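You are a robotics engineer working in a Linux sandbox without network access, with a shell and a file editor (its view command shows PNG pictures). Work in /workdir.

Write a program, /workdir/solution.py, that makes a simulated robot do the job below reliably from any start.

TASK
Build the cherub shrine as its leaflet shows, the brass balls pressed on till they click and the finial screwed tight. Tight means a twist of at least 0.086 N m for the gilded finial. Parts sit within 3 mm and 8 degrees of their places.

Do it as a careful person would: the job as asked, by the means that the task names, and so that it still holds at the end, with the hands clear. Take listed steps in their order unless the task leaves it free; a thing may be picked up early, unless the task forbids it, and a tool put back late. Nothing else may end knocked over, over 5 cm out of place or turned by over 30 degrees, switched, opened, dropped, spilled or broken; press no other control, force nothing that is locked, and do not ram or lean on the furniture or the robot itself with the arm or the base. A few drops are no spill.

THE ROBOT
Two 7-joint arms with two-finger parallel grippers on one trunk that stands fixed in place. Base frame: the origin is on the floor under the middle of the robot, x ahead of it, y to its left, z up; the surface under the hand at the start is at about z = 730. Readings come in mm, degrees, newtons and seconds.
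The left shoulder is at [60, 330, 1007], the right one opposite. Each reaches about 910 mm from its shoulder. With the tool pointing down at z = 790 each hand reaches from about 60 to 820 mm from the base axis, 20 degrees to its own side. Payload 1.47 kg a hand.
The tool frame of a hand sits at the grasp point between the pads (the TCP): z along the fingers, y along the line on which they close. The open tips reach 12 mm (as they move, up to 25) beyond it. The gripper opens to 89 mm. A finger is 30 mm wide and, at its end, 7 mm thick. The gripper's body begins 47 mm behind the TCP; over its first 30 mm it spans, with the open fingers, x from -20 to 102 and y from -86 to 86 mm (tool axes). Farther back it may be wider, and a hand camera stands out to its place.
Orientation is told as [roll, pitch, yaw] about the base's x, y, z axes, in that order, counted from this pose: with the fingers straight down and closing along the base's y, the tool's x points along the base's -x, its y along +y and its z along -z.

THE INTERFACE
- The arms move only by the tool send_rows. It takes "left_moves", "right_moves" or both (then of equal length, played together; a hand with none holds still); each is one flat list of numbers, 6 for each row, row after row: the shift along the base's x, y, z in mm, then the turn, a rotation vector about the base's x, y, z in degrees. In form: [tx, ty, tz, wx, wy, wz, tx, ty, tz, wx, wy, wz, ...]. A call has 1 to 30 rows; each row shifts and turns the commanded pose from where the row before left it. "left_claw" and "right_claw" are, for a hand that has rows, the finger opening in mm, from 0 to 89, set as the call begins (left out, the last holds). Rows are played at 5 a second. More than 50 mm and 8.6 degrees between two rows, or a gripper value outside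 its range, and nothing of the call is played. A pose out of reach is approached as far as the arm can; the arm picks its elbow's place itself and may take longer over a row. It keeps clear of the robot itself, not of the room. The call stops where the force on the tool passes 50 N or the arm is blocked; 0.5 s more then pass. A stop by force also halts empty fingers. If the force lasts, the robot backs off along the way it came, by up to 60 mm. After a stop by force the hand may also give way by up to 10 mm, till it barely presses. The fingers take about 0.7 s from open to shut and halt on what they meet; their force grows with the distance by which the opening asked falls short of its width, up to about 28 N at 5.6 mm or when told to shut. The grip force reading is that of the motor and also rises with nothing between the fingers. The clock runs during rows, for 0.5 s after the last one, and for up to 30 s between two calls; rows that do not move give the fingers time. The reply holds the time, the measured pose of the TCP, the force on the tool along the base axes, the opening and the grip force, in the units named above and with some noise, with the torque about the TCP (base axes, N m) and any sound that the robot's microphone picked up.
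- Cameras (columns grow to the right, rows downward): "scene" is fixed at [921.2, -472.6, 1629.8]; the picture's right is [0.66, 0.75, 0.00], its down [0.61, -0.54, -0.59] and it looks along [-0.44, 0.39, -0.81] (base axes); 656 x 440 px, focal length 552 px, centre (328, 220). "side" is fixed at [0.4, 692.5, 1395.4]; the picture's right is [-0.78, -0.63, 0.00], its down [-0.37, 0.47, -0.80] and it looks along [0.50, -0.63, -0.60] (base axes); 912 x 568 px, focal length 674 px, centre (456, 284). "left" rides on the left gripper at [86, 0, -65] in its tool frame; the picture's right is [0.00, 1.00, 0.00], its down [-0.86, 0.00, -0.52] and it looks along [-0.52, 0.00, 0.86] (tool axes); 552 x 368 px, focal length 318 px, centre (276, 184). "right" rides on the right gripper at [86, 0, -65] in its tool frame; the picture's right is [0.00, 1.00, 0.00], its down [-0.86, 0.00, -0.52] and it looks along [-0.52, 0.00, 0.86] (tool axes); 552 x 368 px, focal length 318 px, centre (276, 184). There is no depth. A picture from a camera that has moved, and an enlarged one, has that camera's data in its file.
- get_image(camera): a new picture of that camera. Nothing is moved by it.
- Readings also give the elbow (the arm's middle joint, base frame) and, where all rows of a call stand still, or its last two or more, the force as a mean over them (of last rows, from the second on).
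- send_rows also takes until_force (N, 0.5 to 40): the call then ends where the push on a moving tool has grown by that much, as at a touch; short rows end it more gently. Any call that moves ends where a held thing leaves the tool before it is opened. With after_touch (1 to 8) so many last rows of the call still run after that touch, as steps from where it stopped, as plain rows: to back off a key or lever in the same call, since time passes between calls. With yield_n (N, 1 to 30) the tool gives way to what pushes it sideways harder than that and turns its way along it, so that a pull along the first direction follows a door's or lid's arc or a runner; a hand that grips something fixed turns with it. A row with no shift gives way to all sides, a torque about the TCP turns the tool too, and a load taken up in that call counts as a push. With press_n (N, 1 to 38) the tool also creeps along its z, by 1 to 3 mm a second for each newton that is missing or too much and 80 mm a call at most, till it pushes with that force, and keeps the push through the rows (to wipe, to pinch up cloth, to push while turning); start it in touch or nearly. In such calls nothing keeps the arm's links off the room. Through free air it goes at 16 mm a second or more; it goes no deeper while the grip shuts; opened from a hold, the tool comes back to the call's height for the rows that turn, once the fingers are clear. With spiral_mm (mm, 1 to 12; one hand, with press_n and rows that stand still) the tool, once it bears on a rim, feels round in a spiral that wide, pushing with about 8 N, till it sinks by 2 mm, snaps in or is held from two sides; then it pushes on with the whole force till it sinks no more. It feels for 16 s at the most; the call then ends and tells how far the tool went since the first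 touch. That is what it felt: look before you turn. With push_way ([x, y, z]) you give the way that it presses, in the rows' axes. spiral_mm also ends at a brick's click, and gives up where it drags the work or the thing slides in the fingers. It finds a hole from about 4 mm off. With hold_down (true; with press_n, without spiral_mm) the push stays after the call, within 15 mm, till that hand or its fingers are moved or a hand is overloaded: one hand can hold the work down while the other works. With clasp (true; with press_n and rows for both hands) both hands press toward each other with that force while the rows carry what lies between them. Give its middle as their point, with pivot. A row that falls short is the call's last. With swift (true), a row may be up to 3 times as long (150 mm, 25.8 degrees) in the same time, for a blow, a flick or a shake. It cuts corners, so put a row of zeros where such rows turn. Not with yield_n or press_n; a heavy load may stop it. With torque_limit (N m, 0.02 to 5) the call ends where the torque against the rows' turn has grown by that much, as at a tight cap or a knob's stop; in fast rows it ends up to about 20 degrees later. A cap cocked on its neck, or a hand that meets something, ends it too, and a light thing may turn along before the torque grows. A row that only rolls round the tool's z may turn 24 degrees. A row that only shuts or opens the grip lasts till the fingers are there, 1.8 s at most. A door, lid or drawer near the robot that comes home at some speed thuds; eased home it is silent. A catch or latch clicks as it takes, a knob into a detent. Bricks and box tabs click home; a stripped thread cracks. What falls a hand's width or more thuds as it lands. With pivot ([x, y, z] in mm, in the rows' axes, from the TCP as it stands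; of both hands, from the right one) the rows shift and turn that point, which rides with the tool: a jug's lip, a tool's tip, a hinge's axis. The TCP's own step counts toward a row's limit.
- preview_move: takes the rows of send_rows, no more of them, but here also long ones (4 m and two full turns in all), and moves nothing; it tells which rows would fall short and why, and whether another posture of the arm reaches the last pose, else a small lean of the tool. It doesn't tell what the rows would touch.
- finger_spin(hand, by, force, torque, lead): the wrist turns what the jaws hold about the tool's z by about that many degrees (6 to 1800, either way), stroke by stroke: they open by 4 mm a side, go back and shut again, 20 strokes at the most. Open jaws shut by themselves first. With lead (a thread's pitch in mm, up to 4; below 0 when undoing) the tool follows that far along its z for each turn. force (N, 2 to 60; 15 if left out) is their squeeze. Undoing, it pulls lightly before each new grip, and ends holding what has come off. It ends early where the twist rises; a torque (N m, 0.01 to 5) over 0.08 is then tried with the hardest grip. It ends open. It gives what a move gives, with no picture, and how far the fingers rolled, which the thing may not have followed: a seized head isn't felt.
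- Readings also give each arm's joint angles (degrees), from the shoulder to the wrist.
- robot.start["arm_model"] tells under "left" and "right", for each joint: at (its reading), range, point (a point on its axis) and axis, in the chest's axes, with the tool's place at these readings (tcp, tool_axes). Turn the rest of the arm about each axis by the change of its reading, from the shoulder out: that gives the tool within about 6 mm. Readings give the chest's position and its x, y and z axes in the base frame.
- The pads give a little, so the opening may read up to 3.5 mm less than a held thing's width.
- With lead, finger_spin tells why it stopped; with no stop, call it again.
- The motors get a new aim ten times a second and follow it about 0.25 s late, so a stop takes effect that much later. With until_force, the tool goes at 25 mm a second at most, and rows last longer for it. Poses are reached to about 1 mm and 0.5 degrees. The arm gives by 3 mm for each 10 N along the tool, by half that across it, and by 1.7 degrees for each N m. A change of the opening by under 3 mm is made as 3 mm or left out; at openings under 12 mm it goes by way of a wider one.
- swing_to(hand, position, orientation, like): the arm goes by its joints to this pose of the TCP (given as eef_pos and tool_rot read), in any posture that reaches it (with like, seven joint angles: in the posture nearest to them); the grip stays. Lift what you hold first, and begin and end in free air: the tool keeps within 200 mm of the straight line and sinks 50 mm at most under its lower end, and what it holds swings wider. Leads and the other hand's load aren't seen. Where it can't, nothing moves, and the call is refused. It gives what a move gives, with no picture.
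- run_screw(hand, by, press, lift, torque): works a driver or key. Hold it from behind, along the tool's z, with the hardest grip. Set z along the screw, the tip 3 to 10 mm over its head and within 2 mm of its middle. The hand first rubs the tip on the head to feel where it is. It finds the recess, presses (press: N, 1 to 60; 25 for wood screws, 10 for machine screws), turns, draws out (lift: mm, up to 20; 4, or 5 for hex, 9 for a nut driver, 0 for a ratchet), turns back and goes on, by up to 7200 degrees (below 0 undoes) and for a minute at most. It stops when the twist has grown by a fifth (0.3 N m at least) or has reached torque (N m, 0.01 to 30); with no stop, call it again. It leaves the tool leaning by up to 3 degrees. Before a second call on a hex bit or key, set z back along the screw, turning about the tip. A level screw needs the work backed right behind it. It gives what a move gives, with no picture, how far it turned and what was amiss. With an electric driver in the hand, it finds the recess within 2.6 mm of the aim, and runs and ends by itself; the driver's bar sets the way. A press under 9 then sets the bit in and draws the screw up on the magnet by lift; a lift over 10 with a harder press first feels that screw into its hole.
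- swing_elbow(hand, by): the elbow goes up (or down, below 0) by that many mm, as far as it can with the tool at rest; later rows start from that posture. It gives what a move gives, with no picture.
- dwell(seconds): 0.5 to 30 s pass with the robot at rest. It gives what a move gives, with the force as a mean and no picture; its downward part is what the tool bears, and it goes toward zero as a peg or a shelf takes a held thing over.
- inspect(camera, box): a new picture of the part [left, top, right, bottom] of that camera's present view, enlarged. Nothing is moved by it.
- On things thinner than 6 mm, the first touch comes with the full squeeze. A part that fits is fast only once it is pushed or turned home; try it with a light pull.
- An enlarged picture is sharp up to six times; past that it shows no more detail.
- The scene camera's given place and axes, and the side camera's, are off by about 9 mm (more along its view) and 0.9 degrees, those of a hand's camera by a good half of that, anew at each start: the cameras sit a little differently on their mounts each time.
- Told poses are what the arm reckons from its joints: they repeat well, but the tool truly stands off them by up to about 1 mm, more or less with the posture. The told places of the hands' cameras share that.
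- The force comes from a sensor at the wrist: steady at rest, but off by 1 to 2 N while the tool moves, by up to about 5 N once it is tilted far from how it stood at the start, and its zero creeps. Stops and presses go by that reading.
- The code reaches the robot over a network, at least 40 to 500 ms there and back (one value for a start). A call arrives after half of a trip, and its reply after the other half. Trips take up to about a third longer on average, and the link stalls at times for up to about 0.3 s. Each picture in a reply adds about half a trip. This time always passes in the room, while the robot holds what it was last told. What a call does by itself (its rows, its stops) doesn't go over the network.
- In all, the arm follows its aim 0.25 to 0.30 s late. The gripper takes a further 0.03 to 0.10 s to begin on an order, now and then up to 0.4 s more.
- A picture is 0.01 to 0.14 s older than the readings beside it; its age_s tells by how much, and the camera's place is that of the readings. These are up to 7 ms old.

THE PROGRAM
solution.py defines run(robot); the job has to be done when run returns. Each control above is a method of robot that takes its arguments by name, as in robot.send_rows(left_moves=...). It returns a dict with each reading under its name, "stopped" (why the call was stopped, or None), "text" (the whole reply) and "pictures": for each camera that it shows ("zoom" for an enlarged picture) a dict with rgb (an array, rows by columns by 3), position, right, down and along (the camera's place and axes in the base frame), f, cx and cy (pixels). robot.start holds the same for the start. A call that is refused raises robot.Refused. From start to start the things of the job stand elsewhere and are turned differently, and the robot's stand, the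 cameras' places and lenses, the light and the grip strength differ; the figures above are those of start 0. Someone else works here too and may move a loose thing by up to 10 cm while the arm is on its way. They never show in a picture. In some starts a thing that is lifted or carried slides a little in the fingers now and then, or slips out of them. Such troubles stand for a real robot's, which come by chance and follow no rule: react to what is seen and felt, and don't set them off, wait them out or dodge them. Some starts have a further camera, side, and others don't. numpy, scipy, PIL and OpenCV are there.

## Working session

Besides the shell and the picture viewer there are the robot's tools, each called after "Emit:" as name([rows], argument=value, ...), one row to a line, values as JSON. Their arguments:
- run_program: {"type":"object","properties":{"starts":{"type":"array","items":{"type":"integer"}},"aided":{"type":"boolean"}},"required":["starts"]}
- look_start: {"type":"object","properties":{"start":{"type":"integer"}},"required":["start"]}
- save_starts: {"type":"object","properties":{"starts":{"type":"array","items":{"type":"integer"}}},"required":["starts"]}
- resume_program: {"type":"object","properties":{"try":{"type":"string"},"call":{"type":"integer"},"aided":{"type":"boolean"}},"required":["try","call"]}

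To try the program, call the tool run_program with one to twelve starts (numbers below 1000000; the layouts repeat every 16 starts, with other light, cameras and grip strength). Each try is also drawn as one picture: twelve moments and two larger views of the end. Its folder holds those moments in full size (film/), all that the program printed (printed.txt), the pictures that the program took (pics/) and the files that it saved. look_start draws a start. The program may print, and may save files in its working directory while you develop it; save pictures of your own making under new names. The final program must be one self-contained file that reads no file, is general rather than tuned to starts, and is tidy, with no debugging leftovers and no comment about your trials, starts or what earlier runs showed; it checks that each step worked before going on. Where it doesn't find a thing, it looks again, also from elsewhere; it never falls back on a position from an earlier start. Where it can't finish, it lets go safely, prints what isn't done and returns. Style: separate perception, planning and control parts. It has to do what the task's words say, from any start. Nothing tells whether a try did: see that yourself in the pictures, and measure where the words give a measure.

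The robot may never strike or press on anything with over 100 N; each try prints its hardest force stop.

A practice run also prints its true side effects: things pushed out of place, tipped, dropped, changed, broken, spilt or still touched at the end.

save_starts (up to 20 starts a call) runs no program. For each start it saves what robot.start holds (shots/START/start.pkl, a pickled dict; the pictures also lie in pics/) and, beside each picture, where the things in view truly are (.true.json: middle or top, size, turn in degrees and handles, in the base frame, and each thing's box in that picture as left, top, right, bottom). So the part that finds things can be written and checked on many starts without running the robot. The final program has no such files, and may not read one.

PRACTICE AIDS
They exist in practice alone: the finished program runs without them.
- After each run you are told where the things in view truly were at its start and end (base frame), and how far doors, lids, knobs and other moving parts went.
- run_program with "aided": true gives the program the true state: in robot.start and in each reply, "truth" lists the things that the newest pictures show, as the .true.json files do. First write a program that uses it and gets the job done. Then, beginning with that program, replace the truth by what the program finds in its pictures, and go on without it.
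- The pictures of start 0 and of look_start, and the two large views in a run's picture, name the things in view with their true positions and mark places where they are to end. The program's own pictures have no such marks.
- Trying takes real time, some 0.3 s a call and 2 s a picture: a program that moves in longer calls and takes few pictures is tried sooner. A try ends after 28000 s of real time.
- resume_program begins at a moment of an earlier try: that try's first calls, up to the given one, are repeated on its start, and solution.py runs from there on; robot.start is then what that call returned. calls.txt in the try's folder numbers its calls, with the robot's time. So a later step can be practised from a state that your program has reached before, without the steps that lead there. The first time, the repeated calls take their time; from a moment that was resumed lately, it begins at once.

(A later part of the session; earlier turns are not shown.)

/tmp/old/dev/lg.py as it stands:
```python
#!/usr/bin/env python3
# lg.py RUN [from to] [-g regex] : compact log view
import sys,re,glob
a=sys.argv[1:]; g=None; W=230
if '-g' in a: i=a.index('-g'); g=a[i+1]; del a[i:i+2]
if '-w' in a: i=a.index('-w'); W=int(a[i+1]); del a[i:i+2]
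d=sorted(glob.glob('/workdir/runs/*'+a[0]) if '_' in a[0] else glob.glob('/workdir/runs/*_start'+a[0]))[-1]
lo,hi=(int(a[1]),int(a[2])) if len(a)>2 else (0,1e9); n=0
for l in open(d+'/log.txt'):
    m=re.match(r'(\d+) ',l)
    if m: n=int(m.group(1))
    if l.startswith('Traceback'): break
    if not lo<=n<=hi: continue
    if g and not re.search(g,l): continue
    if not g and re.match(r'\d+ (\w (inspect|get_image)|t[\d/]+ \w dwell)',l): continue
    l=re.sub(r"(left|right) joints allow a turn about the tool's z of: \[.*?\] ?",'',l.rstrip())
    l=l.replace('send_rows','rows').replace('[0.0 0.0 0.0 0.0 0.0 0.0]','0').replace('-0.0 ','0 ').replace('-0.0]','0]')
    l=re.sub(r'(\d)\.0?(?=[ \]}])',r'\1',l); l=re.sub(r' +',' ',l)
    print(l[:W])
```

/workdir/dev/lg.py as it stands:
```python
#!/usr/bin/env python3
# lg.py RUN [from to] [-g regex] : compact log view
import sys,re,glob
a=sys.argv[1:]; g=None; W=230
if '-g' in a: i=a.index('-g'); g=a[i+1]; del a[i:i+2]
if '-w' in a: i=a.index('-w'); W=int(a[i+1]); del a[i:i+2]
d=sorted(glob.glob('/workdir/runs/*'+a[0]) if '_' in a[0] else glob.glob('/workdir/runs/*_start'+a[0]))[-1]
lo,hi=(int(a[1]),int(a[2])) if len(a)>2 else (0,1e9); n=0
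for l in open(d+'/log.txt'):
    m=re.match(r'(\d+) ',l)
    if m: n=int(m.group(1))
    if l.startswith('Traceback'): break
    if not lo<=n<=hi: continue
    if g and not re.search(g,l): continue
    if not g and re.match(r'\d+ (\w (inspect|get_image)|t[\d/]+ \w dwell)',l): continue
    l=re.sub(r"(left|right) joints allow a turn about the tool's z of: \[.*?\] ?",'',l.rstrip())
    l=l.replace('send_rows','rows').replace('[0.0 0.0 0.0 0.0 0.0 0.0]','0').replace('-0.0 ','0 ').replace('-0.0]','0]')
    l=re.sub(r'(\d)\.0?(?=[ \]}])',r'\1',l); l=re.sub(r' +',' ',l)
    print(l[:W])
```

```bash
cd /workdir/dev; python3 lg.py 054_start21 214 1000 -w 250 -g 'MOVE|>>|STOCK|TRUE|examine|glance|genexpr>_deck' | cut -c1-200 | head -48
```

```text
>> INJECT 5 deck [581 253 833]
>> Step 5: the deck slipped out of the fingers.
 TRUE black deck [563 259 757] -16 0 2
STOCK 1.6s {'cog': -1} finial [652, 319, 755] up0 s0.50; deck [562, 259, 758] up1 s0.63
>> fallen r20 deck [563, 258, 741] up-1 s0.76
STOCK 0.3s {'cog': -1}
MOVE left deck [563, 258, 741] up-1 s0.76 -> [ 430 0 1080] cost 230.5 w 84 lean 30 72.0
 TRUE black deck [ 432 150 1121] 0 0 3
 FIT 0267_052_<genexpr>_deck sup 0.60 ext 860 moved [-0.79 -0 0.53 0 -0.02 -0 ]
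 FIT 0267_053_<genexpr>_deck sup 0.60 ext 860 moved [-0.79 -0 0.53 0 -0.02 -0 ]
 FIT 0267_054_<genexpr>_deck sup 0.60 ext 860 moved [-0.79 -0 0.53 0 -0.02 -0 ]
 FIT 0267_055_<genexpr>_deck sup 0.60 ext 860 moved [-0.79 -0 -7.47 0 -0.02 -0 ]
 FIT 0267_056_<genexpr>_deck sup 0.21 ext 880 moved [ 1.08 0 -10.83 -0 -5.26 0 ]
 TRUE black deck [ 426 16 1076] 43 101 4
 TRUE black deck [ 413 -150 1103] -180 116 5
 FIT 0288_062_<genexpr>_deck sup 0.34 ext 827 moved [-0.54 0 -0.39 0 -0.51 -0 ]
 FIT 0288_063_<genexpr>_deck sup 0.34 ext 827 moved [-0.53 0 -0.39 0 -0.51 -0 ]
 FIT 0288_064_<genexpr>_deck sup 0.34 ext 827 moved [-0.54 0 -0.39 0 -0.51 -0 ]
 FIT 0288_065_<genexpr>_deck sup 0.34 ext 827 moved [-0.53 0 -8.39 0 -0.51 -0 ]
 FIT 0288_066_<genexpr>_deck sup 0.16 ext 942 moved [-0.36 -0 -4.03 0 -0.31 0 ]
 TRUE black deck [611 47 840] 170 180 6
 TRUE black deck [610 47 819] 170 179 7
>> peck deck IN [ 0.19 -0.36 -0.89 0 -0.18 0.31]
 TRUE black deck [609 48 790] 170 180 8
 FIT 0301_075_glance_at_deck sup 0.29 ext 1132 moved [-0.13 0.26 0 -0 -0 -0.4 ]
 FIT 0313_078_<genexpr>_deck sup 0.29 ext 3669 moved [-0.76 0.26 -0.88 -0.45 0.1 -0.16]
 FIT 0313_079_<genexpr>_deck sup 0.29 ext 3664 moved [-0.77 0.29 -1.02 -0.5 0.18 -0.17]
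 FIT 0313_080_<genexpr>_deck sup 0.29 ext 3657 moved [ -0.81 0.26 -10.71 -0.68 0.11 -0.2 ]
 FIT 0313_081_<genexpr>_deck sup 0.29 ext 3676 moved [ -0.79 0.24 -20.58 -0.69 0.11 -0.17]
>> Step 5: the deck isn't in its seat.
STOCK 2.8s {'deck': -1, 'cog': -1} plinth [605, 28, 777] up1 s0.80; wing [589, -121, 775] up1 s0.65; candle [558, -82, 769] up1 s0.57
>> fallen r170 None
STOCK 0.1s {'deck': -1, 'cog': -1}
>> fallen r50 None
STOCK 0.3s {'deck': -1, 'cog': -1}
>> fallen r50 None
STOCK 1.4s {'deck': -1, 'cog': -1} plinth [605, 28, 777] up1 s0.80
>> fallen r50 None
STOCK 2.9s {'deck': -1, 'cog': -1} plinth [605, 28, 777] up1 s0.80
>> fallen r50 deck [609, 47, 790] up-1 s0.40
>> fallen r20 deck [609, 47, 791] up-1 s0.45
STOCK 2.8s {'deck': -1, 'cog': -1} plinth [605, 28, 777] up1 s0.80
>> fallen r50 deck [609, 47, 791] up-1 s0.39
>> fallen r20 None
STOCK 1.8s {'deck': -1, 'cog': -1}
>> fallen r50 deck [609, 47, 791] up-1 s0.40
>> fallen r20 None
STOCK 7.5s {'deck': -1} plinth [605, 28, 777] up1 s0.80; cherub panel [667, -250, 808] up1 s0.68; medallion [589, -240, 764] up1 s0.66; wing [589, -121, 775] up1 s0.65; wing [660, -121, 775] up1 s0.74
```

```bash
cd /workdir/dev; python3 lg.py 054_start25 0 840 -w 900 -g 'Step|STOCK|fallen r|is_gone_medallion' | sed -e 's/\(leg\|ball\|cup\|candle\|wing\|finial\|cog\) \[[^;]*; //g' | cut -c1-260 | head -50; cat ../src/37_tumble.py
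```

```text
STOCK 19.3s {} plinth [475, 101, 777] up1 s0.83; cherub panel [568, -200, 807] up1 s0.72; medallion [490, -190, 763] up1 s0.69; deck [430, 326, 757] up1 s0.76; timer case [592, 445, 816] up1 s0.66; cog [532, 323, 748] up1 s0.43
>> Step 5: the deck slipped out of the fingers.
STOCK 2.5s {} deck [443, 310, 757] up1 s0.66
>> fallen r20 deck [443, 310, 756] up1 s0.81
>> Step 10: the timer case slipped out of the fingers.
STOCK 7.7s {'timer case': -1} cog [532, 323, 748] up1 s0.43
>> fallen r170 timer case [624, 432, 813] up1 s0.56
>> fallen r20 timer case [624, 432, 813] up1 s0.62
>> Step 11: the cherub panel slipped out of the fingers.
 FIT 0417_122_is_gone_medallion sup 0.01 ext 1316 moved [-0.49 0.03 0.01 -0 0 0.88]
STOCK 4.3s {'medallion': -1} cherub panel [498, -191, 750] up0.2 s0.37
>> fallen r20 cherub panel [498, -186, 778] up0.5 s0.57
STOCK 6.8s {'medallion': 1} plinth [475, 100, 777] up1 s0.83; medallion [450, 143, 784] up1 s0.44; medallion [450, 104, 784] up1 s0.48
>> Step 12: the wing slipped out of the fingers.
 FIT 0506_148_is_gone_medallion sup 0.49 ext 58 moved [ 4.08 0.07 -0.01 -0 0 0.65]
 FIT 0506_149_is_gone_medallion sup 0.35 ext 363 moved [ 2.81 -2.42 -0.5 0 0 0.41]
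STOCK 1.1s {'medallion': 1} plinth [475, 100, 777] up1 s0.83; medallion [450, 143, 784] up1 s0.44; medallion [450, 104, 784] up1 s0.48; wing [491, -105, 745] up0 s0.59
>> fallen r20 wing [491, -106, 745] up0 s0.58
>> Step 13: the wing slipped out of the fingers.
STOCK 0.9s {'medallion': 1, 'wing': -1} candle [673, -18, 737] up0 s0.58
>> fallen r170 wing [571, -83, 755] up0.7 s0.68
>> fallen r20 wing [571, -82, 755] up0.7 s0.69
>> Step 14: the cog slipped out of the fingers.
STOCK 0.4s {'medallion': 1} cog [525, 323, 748] up1 s0.30
>> fallen r20 cog [525, 323, 748] up1 s0.70
# ---------------------------------------------------------------------------
# Perception: finding a part that has fallen and may lean on anything
# ---------------------------------------------------------------------------

DIRECTIONS = 8


@lru_cache(maxsize=None)
def samples_of(shape, count=70):
    """Points on a shape's surface and on its sharp edges, both told from its middle; then the
    surface's normals, the edges' directions and the normals of each edge's two faces."""
    points = np.random.default_rng(0).uniform(shape.low - 1, shape.high + 1, (20000, 3))
    points = points[abs(shape.distance(points) - 0.6) < 0.4]
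    chosen = [points[0]]
    while len(chosen) < count:
        chosen.append(points[length(points[:, None] - chosen).min(1).argmax()])
    slopes = [shape.distance(chosen + step) - shape.distance(chosen - step) for step in 0.2 * np.eye(3)]
    edges = shape.edges[shape.sharp]
    run = np.r_[0, np.cumsum(length(edges[:, 1] - edges[:, 0]))]
    share, index = np.modf(np.interp((np.arange(count) + 0.5) * run[-1] / count, run, range(len(run))))
    starts, ends, first, second = edges[index.astype(int)].transpose(1, 0, 2)
    return np.array([chosen - shape.middle, starts + share[:, None] * (ends - starts) - shape.middle,
                     unit(np.transpose(slopes)), unit(ends - starts), first, second], np.float32)


class Space:
    """The distance to the known bodies, on a grid over the table round a point."""

    CELL = 4.0

    def __init__(self, bodies, centre, radius):
        self.centre, self.low = centre, np.r_[centre[:2] - radius, TABLE_HEIGHT - 4 * self.CELL]
        size = (np.array([2 * radius, 2 * radius, 200]) / self.CELL).astype(int)
        self.grid = self.low + self.CELL * np.moveaxis(np.indices(size), 0, -1)
        self.room = np.reshape([distance_to(bodies, slab.reshape(-1, 3)) for slab in self.grid], size)

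    def distance(self, points):
        cells = np.moveaxis((points - self.low) / self.CELL + 0.5, -1, 0).astype(int)
        return self.room.take(np.ravel_multi_index(cells, self.room.shape, mode="clip"))


class Clues:
    """What a view shows of a kind's colour and of edges, less what the scene's bodies account for."""

    def __init__(self, kind, view, scene, space):
        self.view, self.size, self.pixel = view, view.rgb.shape[:2], view.pixel_size(space.centre)
        self.depths = self._depths(space)
        self.colour, self.edges = self._sharp = self._colour(kind, scene), self._edges(scene)

    def _cells(self, pixels):
        columns, rows = np.moveaxis(pixels + 0.5, -1, 0).astype(int)
        return np.ravel_multi_index((rows, columns), self.size, mode="clip")

    def _depths(self, space):
        """How far each pixel sees."""
        skin = space.grid[abs(space.room + space.CELL / 2) <= space.CELL / 2]
        depths = np.full(self.size, 1e4, np.float32)
        np.minimum.at(depths.ravel(), self._cells(self.view.project(skin)), length(skin - self.view.eye))
        depths = ndimage.minimum_filter(depths, int(1.3 * space.CELL / self.pixel) + 1)
        depths[Carving.cover(self.view, []) > 0] = depths[[0, -1]] = depths[:, [0, -1]] = 0
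        return depths

    def _colour(self, kind, scene):
        """From 1 where a pixel speaks for the part to -1 where it shows the bare bench."""
        pixels = np.indices(self.size)[::-1].reshape(2, -1).T

        def over(body):
            return body.distance(self.view.on_level(pixels, body.bounds[1][2] - 1), 0).reshape(self.size) == 0

        def behind(bodies):
            return Carving.cover(self.view, bodies) > 0

        def has(colour):
            return colours_of(self.view) >> COLOURS.index(colour) & 1 > 0

        others = scene.hiders([scene.board])
        alike = [body for body in others if body is not scene.stands
                 and (body.kind.colour in (kind.colour, "print", "gilded") or kind.colour == "gilded")]
        cases = [np.where(over(scene.board), has("board"), has("table")), behind(alike) | ~over(scene.table),
                 has(kind.colour), behind(others)]
        return np.select(cases, [-1, 0, 1, -0.3], 0.6 * (kind in FLAT)).astype(np.float32)

    def _edges(self, scene):
        """For each direction, how clearly each pixel has an unknown edge."""
        unknown = np.ones(self.size, bool)
        for body in scene.bodies([scene.wall]):
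            trace = Trace(body, self.view, scene.hiders([body]), int(6 * body.shape.radius))
            unknown.ravel()[self._cells(self.view.project(transform(body.pose, trace.points)))] = False
        unknown = ndimage.distance_transform_edt(unknown) > 1 + 1.5 / self.pixel
        across, down, faint = slopes_of(self.view, 1.0)
        powers = np.float32([length(across * np.sin(angle) - down * np.cos(angle)) ** 2
                             for angle in np.arange(DIRECTIONS) * np.pi / DIRECTIONS])
        return unknown * np.maximum(powers - 4 * np.roll(powers, DIRECTIONS // 2, 0), 0) / (powers + faint ** 2)

    def blur(self, spread):
        """Lets the clues count from so far off."""
        def blurred(image, times):
            return cv2.GaussianBlur(image, (0, 0), times * spread / self.pixel)

        self.colour = blurred(self._sharp[0], 0.5)
        self.edges = np.array([blurred(edges, 1) - blurred(edges, 3) for edges in self._sharp[1]])
        self.edges *= np.hypot(spread / self.pixel, 1.5)

    def colour_at(self, points):
        return self.colour.take(self._cells(self.view.project(points)))

    def rate(self, points, marks, normals, ways, first, second):
        """How well each of many poses of a part is borne out, given its samples at each."""
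        def dot(one, other):
            return np.einsum("...i,...i", one, other)

        def seen(places):
            sights, pixels = self.view.eye - places, self.view.project(places)
            cells, depths = self._cells(pixels), np.sqrt(dot(sights, sights))
            return pixels, cells, sights * ((depths < self.depths.take(cells) + 5) / depths)[..., None]

        _, cells, sights = seen(points)
        colour = 3 * np.maximum(dot(normals, sights), 0) * self.colour.take(cells)
        pixels, cells, sights = seen(marks)
        angles = np.angle((self.view.project(marks + ways) - pixels) @ (1, 1j))
        cells += np.rint(angles * DIRECTIONS / np.pi).astype(int) % DIRECTIONS * self.depths.size
        edges = (np.maximum(dot(first, sights), dot(second, sights)) > 0) * self.edges.take(cells)
        return (colour + edges).mean(1)


def tumbled(kind, views, scene, centre, radius, count=4000):
    """Poses in which a part that touches the scene would account for the views, with scores, the best first.

    Many random poses are each improved by small random steps, and ever fewer of them are kept.
    """
    shape, random = kind.shape, np.random.default_rng(0)
    space = Space(scene.bodies(), centre, radius + shape.radius)
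    clues = [Clues(kind, view, scene, space) for view in views]

    def rated(turns, places):
        samples = samples_of(shape)[:, None] @ turns.transpose(0, 2, 1)
        samples[:2] += places[:, None]
        gaps = space.distance(samples[:2]).min((0, 2))
        misfit = np.maximum(np.maximum(gaps, -2 * gaps) - 4, 0)
        return np.mean([clue.rate(*samples) for clue in clues], 0) - 0.03 * misfit

    places = space.grid[(space.room > 1) & (space.room < 4 + 0.7 * shape.radius)]
    places = places[length((places - centre)[:, :2]) < radius]
    odds = np.exp(4 * np.mean([clue.colour_at(places) for clue in clues], 0, float))
    turns, places = Rotation.random(count, random).as_matrix(), random.choice(places, count, p=odds / odds.sum())
    for stage, spread in enumerate(np.geomspace(1 + shape.radius / 12, 1.2, 4)):
        for clue in clues:
            clue.blur(spread)
        scores = rated(turns, places)
        for _ in range(10 * 2 ** stage):
            spins, steps = spread * random.normal(size=(2, len(places), 3)) * random.exponential(size=(2, len(places), 1))
            tried = Rotation.from_rotvec(2.5 * spins / shape.radius).as_matrix() @ turns
            rivals = rated(tried, places + steps)
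            better = rivals > scores
            turns[better], places[better], scores[better] = tried[better], (places + steps)[better], rivals[better]
        best = np.argsort(-scores)[:len(scores) // 4]
        turns, places, scores = turns[best], places[best], scores[best]
    poses = np.tile(np.eye(4), (len(places), 1, 1))
    poses[:, :3, :3], poses[:, :3, 3] = turns, places - turns @ shape.middle
    return [(score, Thing(shape, pose, kind)) for score, pose in zip(scores, poses)]


def find_fallen(kind, views, scene, centre, radius, least):
    """A part in whatever pose within a radius of a point; None if no pose scores the `least`."""
    def best_of(things):
        reach = 1.5 + kind.shape.radius / 50
        slack = np.repeat([reach, np.degrees(3 * reach / kind.shape.radius)], 3)
        best = max((fit(thing, views, slack, reach, scene.hiders()) for thing in things), key=lambda fit: fit.evidence)
        return Thing(kind.shape, best.pose, kind, best.support)

    proposed, guesses = tumbled(kind, views, scene, centre, radius) if views else [], []
    for score, thing in proposed:
        if score > max(0.5 * proposed[0][0], least) and not any(map(thing.is_like, guesses)):
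            guesses.append(thing)
    if not guesses:
        return None
    thing = best_of(guesses[:6])
    heart = kind.shape.middle + samples_of(kind.shape)[0].mean(0)
    flips = [0 * UP, *180 * np.eye(3), *[share * TOOTH * UP for share in (0.25, 0.5, 0.75) if kind is COG]]
    for _ in range(2):
        guesses = [thing.at(thing.pose @ turned(np.eye(4), flip, heart)) for flip in flips]
        thing = best_of(rightly_facing(guesses, views, scene.hiders()))
    return scene.at_rest(thing)
```

```bash
cd /workdir/dev; cat t_noway.py | head -50; ls noway | wc -l; cat ../src/50_arm.py | sed -n 1,149p | grep -n "def \|\"\"\"" | head -50; grep -n "def clearance" -A16 ../src/*.py; grep -n "def carried_balls" -A8 ../src/*.py; cat rs.sh
```

```text
# random flat resting poses of a slipped part -> is there a way?  t_noway.py SEED N [kinds]
from lib import *
rng=np.random.default_rng(int(sys.argv[1])); st=load(17)['start']; arms=[Arm(x,st) for x in('left','right')]
ks=[i for i,s in enumerate(STEPS) if i and (not sys.argv[3:] or any(a in s.kind.name for a in sys.argv[3:]))]
for it in range(int(sys.argv[2])):
    s=rng.integers(16,32); n=ks[it%len(ks)]; sc=ld(f'/workdir/dev/sc{s}.pkl'); kind=STEPS[n].kind
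    for k,c in sc.surplus().items():
        for t in sorted([t for t in sc.loose if t.kind is k],key=lambda t:t.support)[:max(c,0)]: sc.loose.remove(t)
    t=None
    for k in range(1,n+1):
        c=[t for t in sc.loose if t.kind is STEPS[k].kind]; t=c[rng.integers(len(c))] if c else None
        if t: sc.loose.remove(t)
        if k<n: sc.shrine.append(sc.seat(STEPS[k]))
    if not t: continue
    rests={COG:[STANDING,UPENDED],DECK:[STANDING]*3+[UPENDED],MEDALLION:[LYING,ON_ITS_BACK]}.get(kind,list(kind.rests)+[LYING]*2*(kind.round))
    for _ in range(500):
        f=rng.uniform()**2; p=t.middle*(1-f)+f*sc.seat(STEPS[n]).middle+rng.normal(size=3)*(110 if kind.round else 55)
        th=t.at(turn(z=rng.uniform(0,360))@resting(kind,rests[rng.integers(len(rests))])); th=th.at(shift(*(p-th.middle)*(1,1,0))@th.pose)
        onb=sc.board.distance(np.array([[*p[:2],735]]))[0]<0
        th=th.at(shift(z=LEVELS[int(onb)])@th.pose); m=np.r_[th.corners,th.middle+samples_of(th.shape)[1]@th.pose[:3,:3].T]
        if sc.table.distance(np.array([[*p[:2],600]]))[0]<-10 and min(b.distance(m,5).min() for b in sc.bodies())>-0.4: break
    else: continue
    sc.loose.append(th); t0=time.time(); pl=Planner(sc,arms,STEPS[n].kind,sc.target(STEPS[n])); m=pl.first_move([th])
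    w={g.width for a in arms for g,c in zip(grasps_of(kind),pl._access(a,th,th,equivalents)[0]) if np.isfinite(c)}
    print(sys.argv[1],it,s,n,desc(th),'board' if onb else 'table',transform(inverse(sc.board.pose),th.middle)[:2].round(),'%.0f'%m.cost,w if np.isinf(m.cost) else '','%.0fs'%(time.time()-t0),flush=True)
    if np.isinf(m.cost): dump((sc,th,n),f'/workdir/dev/noway/{sys.argv[1]}_{it}.pkl')
51
6:def signed_angle(first, second, axis):
10:def carried_balls(tools, balls):
11:    """Balls given in the tool's frame, as they stand at each of many tool poses."""
18:def clearance(balls, bodies, enough):
19:    """For each set of balls, the least room to any of the bodies, up to `enough`."""
38:    """One arm's kinematics. All methods work on many poses or postures at once.
41:    """
45:    def __init__(self, side, start):
76:    def _links(self, postures):
82:    def tools(self, postures):
85:    def balls(self, postures):
89:    def body(self, posture):
90:        """The arm and its hand as an obstacle."""
96:    def _reach(self, tools, rolls):
97:        """The arm, its elbow straight up, when the wrist's hinge lies at given angles round the tool.
100:        """
113:    def postures(self, tools):
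114:        """The postures that reach the poses, and how many degrees each keeps from the joints'
115:        limits, from full stretch and from a locked wrist."""
138:    def shun(self, tool):
142:    def within_reach(self, tools):
143:        """The poses, drawn toward the shoulder by up to 40 mm where the arm would be overstretched."""
../src/50_arm.py:18:def clearance(balls, bodies, enough):
../src/50_arm.py-19-    """For each set of balls, the least room to any of the bodies, up to `enough`."""
../src/50_arm.py-20-    room = np.full(len(balls), float(enough))
../src/50_arm.py-21-    if not len(balls):
../src/50_arm.py-22-        return room
../src/50_arm.py-23-    flat = balls.reshape(-1, 4)
../src/50_arm.py-24-    x, y, z, radius = np.ascontiguousarray(flat.T)
../src/50_arm.py-25-    radius = radius + enough
../src/50_arm.py-26-    lows, highs = (x - radius, y - radius, z - radius), (x + radius, y + radius)
../src/50_arm.py-27-    for body in bodies:
../src/50_arm.py-28-        low, high = body.bounds
../src/50_arm.py-29-        near = np.flatnonzero((lows[2] < high[2]) & (lows[0] < high[0]) & (lows[1] < high[1])
../src/50_arm.py-30-                              & (highs[0] > low[0]) & (highs[1] > low[1]))
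../src/50_arm.py-31-        if len(near):
../src/50_arm.py-32-            gaps = body.distance(flat[near, :3], radius[near]) - flat[near, 3]
../src/50_arm.py-33-            np.minimum.at(room, near // balls.shape[1], gaps)
../src/50_arm.py-34-    return room
../src/50_arm.py:10:def carried_balls(tools, balls):
../src/50_arm.py-11-    """Balls given in the tool's frame, as they stand at each of many tool poses."""
../src/50_arm.py-12-    placed = np.empty((len(tools), len(balls), 4))
../src/50_arm.py-13-    placed[..., :3] = balls[:, :3] @ tools[:, :3, :3].transpose(0, 2, 1) + tools[:, None, :3, 3]
../src/50_arm.py-14-    placed[..., 3] = balls[:, 3]
../src/50_arm.py-15-    return placed
../src/50_arm.py-16-
../src/50_arm.py-17-
../src/50_arm.py-18-def clearance(balls, bodies, enough):
#!/bin/bash
# rs.sh RUN CKPREFIX [last step count]
cd /workdir; f=$(ls /workdir/runs/$1/ck/$2* | head -1)
cat > dev/x1.py <<P

def _resume(robot):
    b = _load('$f')[0]; b.vain_hunts = 0; b.studied = set(); b.strayed = getattr(b, "strayed", set()); b.setbacks = 0
    $4
    class Done(Exception): pass
    accept = Builder.accept
    def stop(s, part):
        accept(s, part)
        if len(s.scene.shrine) >= ${3:-99}: raise Done
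    Builder.accept = stop
    try: b.build()
    except Done: pass
    b.finish(); print(len(b.scene.shrine), b.faults)
P
dev/mk.sh dev/x1.py; echo $f
```

```bash
cd /workdir; wc -l src/*.py; ls dev | head -80
```

```text
    15 src/00_head.py
   289 src/10_geometry.py
   242 src/20_kit.py
   176 src/30_fit.py
   270 src/35_find.py
   183 src/37_tumble.py
   241 src/40_scene.py
   149 src/50_arm.py
   366 src/55_grasp.py
   103 src/58_route.py
   224 src/70_hand.py
   195 src/75_look.py
   437 src/80_job.py
  2890 total
C0.pkl
C1.pkl
ba.py
ba0.py
base.py
cand.py
e1.py
e2.py
e3.py
e4.py
ed.py
fallen
fs.py
harness.py
lg.py
lib.py
mk.sh
mounts.pkl
noway
pickstat.py
pk.py
pm.py
pp.py
rs.sh
sc16.pkl
sc17.pkl
sc18.pkl
sc19.pkl
sc20.pkl
sc21.pkl
sc22.pkl
sc23.pkl
sc24.pkl
sc25.pkl
sc26.pkl
sc27.pkl
sc28.pkl
sc29.pkl
sc30.pkl
sc31.pkl
sheet.py
sl.py
slips.py
st.py
sv0.pkl
sv1.pkl
sv10.pkl
sv11.pkl
sv2.pkl
sv3.pkl
sv4.pkl
sv5.pkl
sw.py
t_fallen.py
t_find.py
t_noway.py
t_plan.py
t_rest.py
t_rough.py
t_show.py
t_stock.py
t_tumble.py
x1.py
x2.py
x3.py
x4.py
x5.py
x6.py
```

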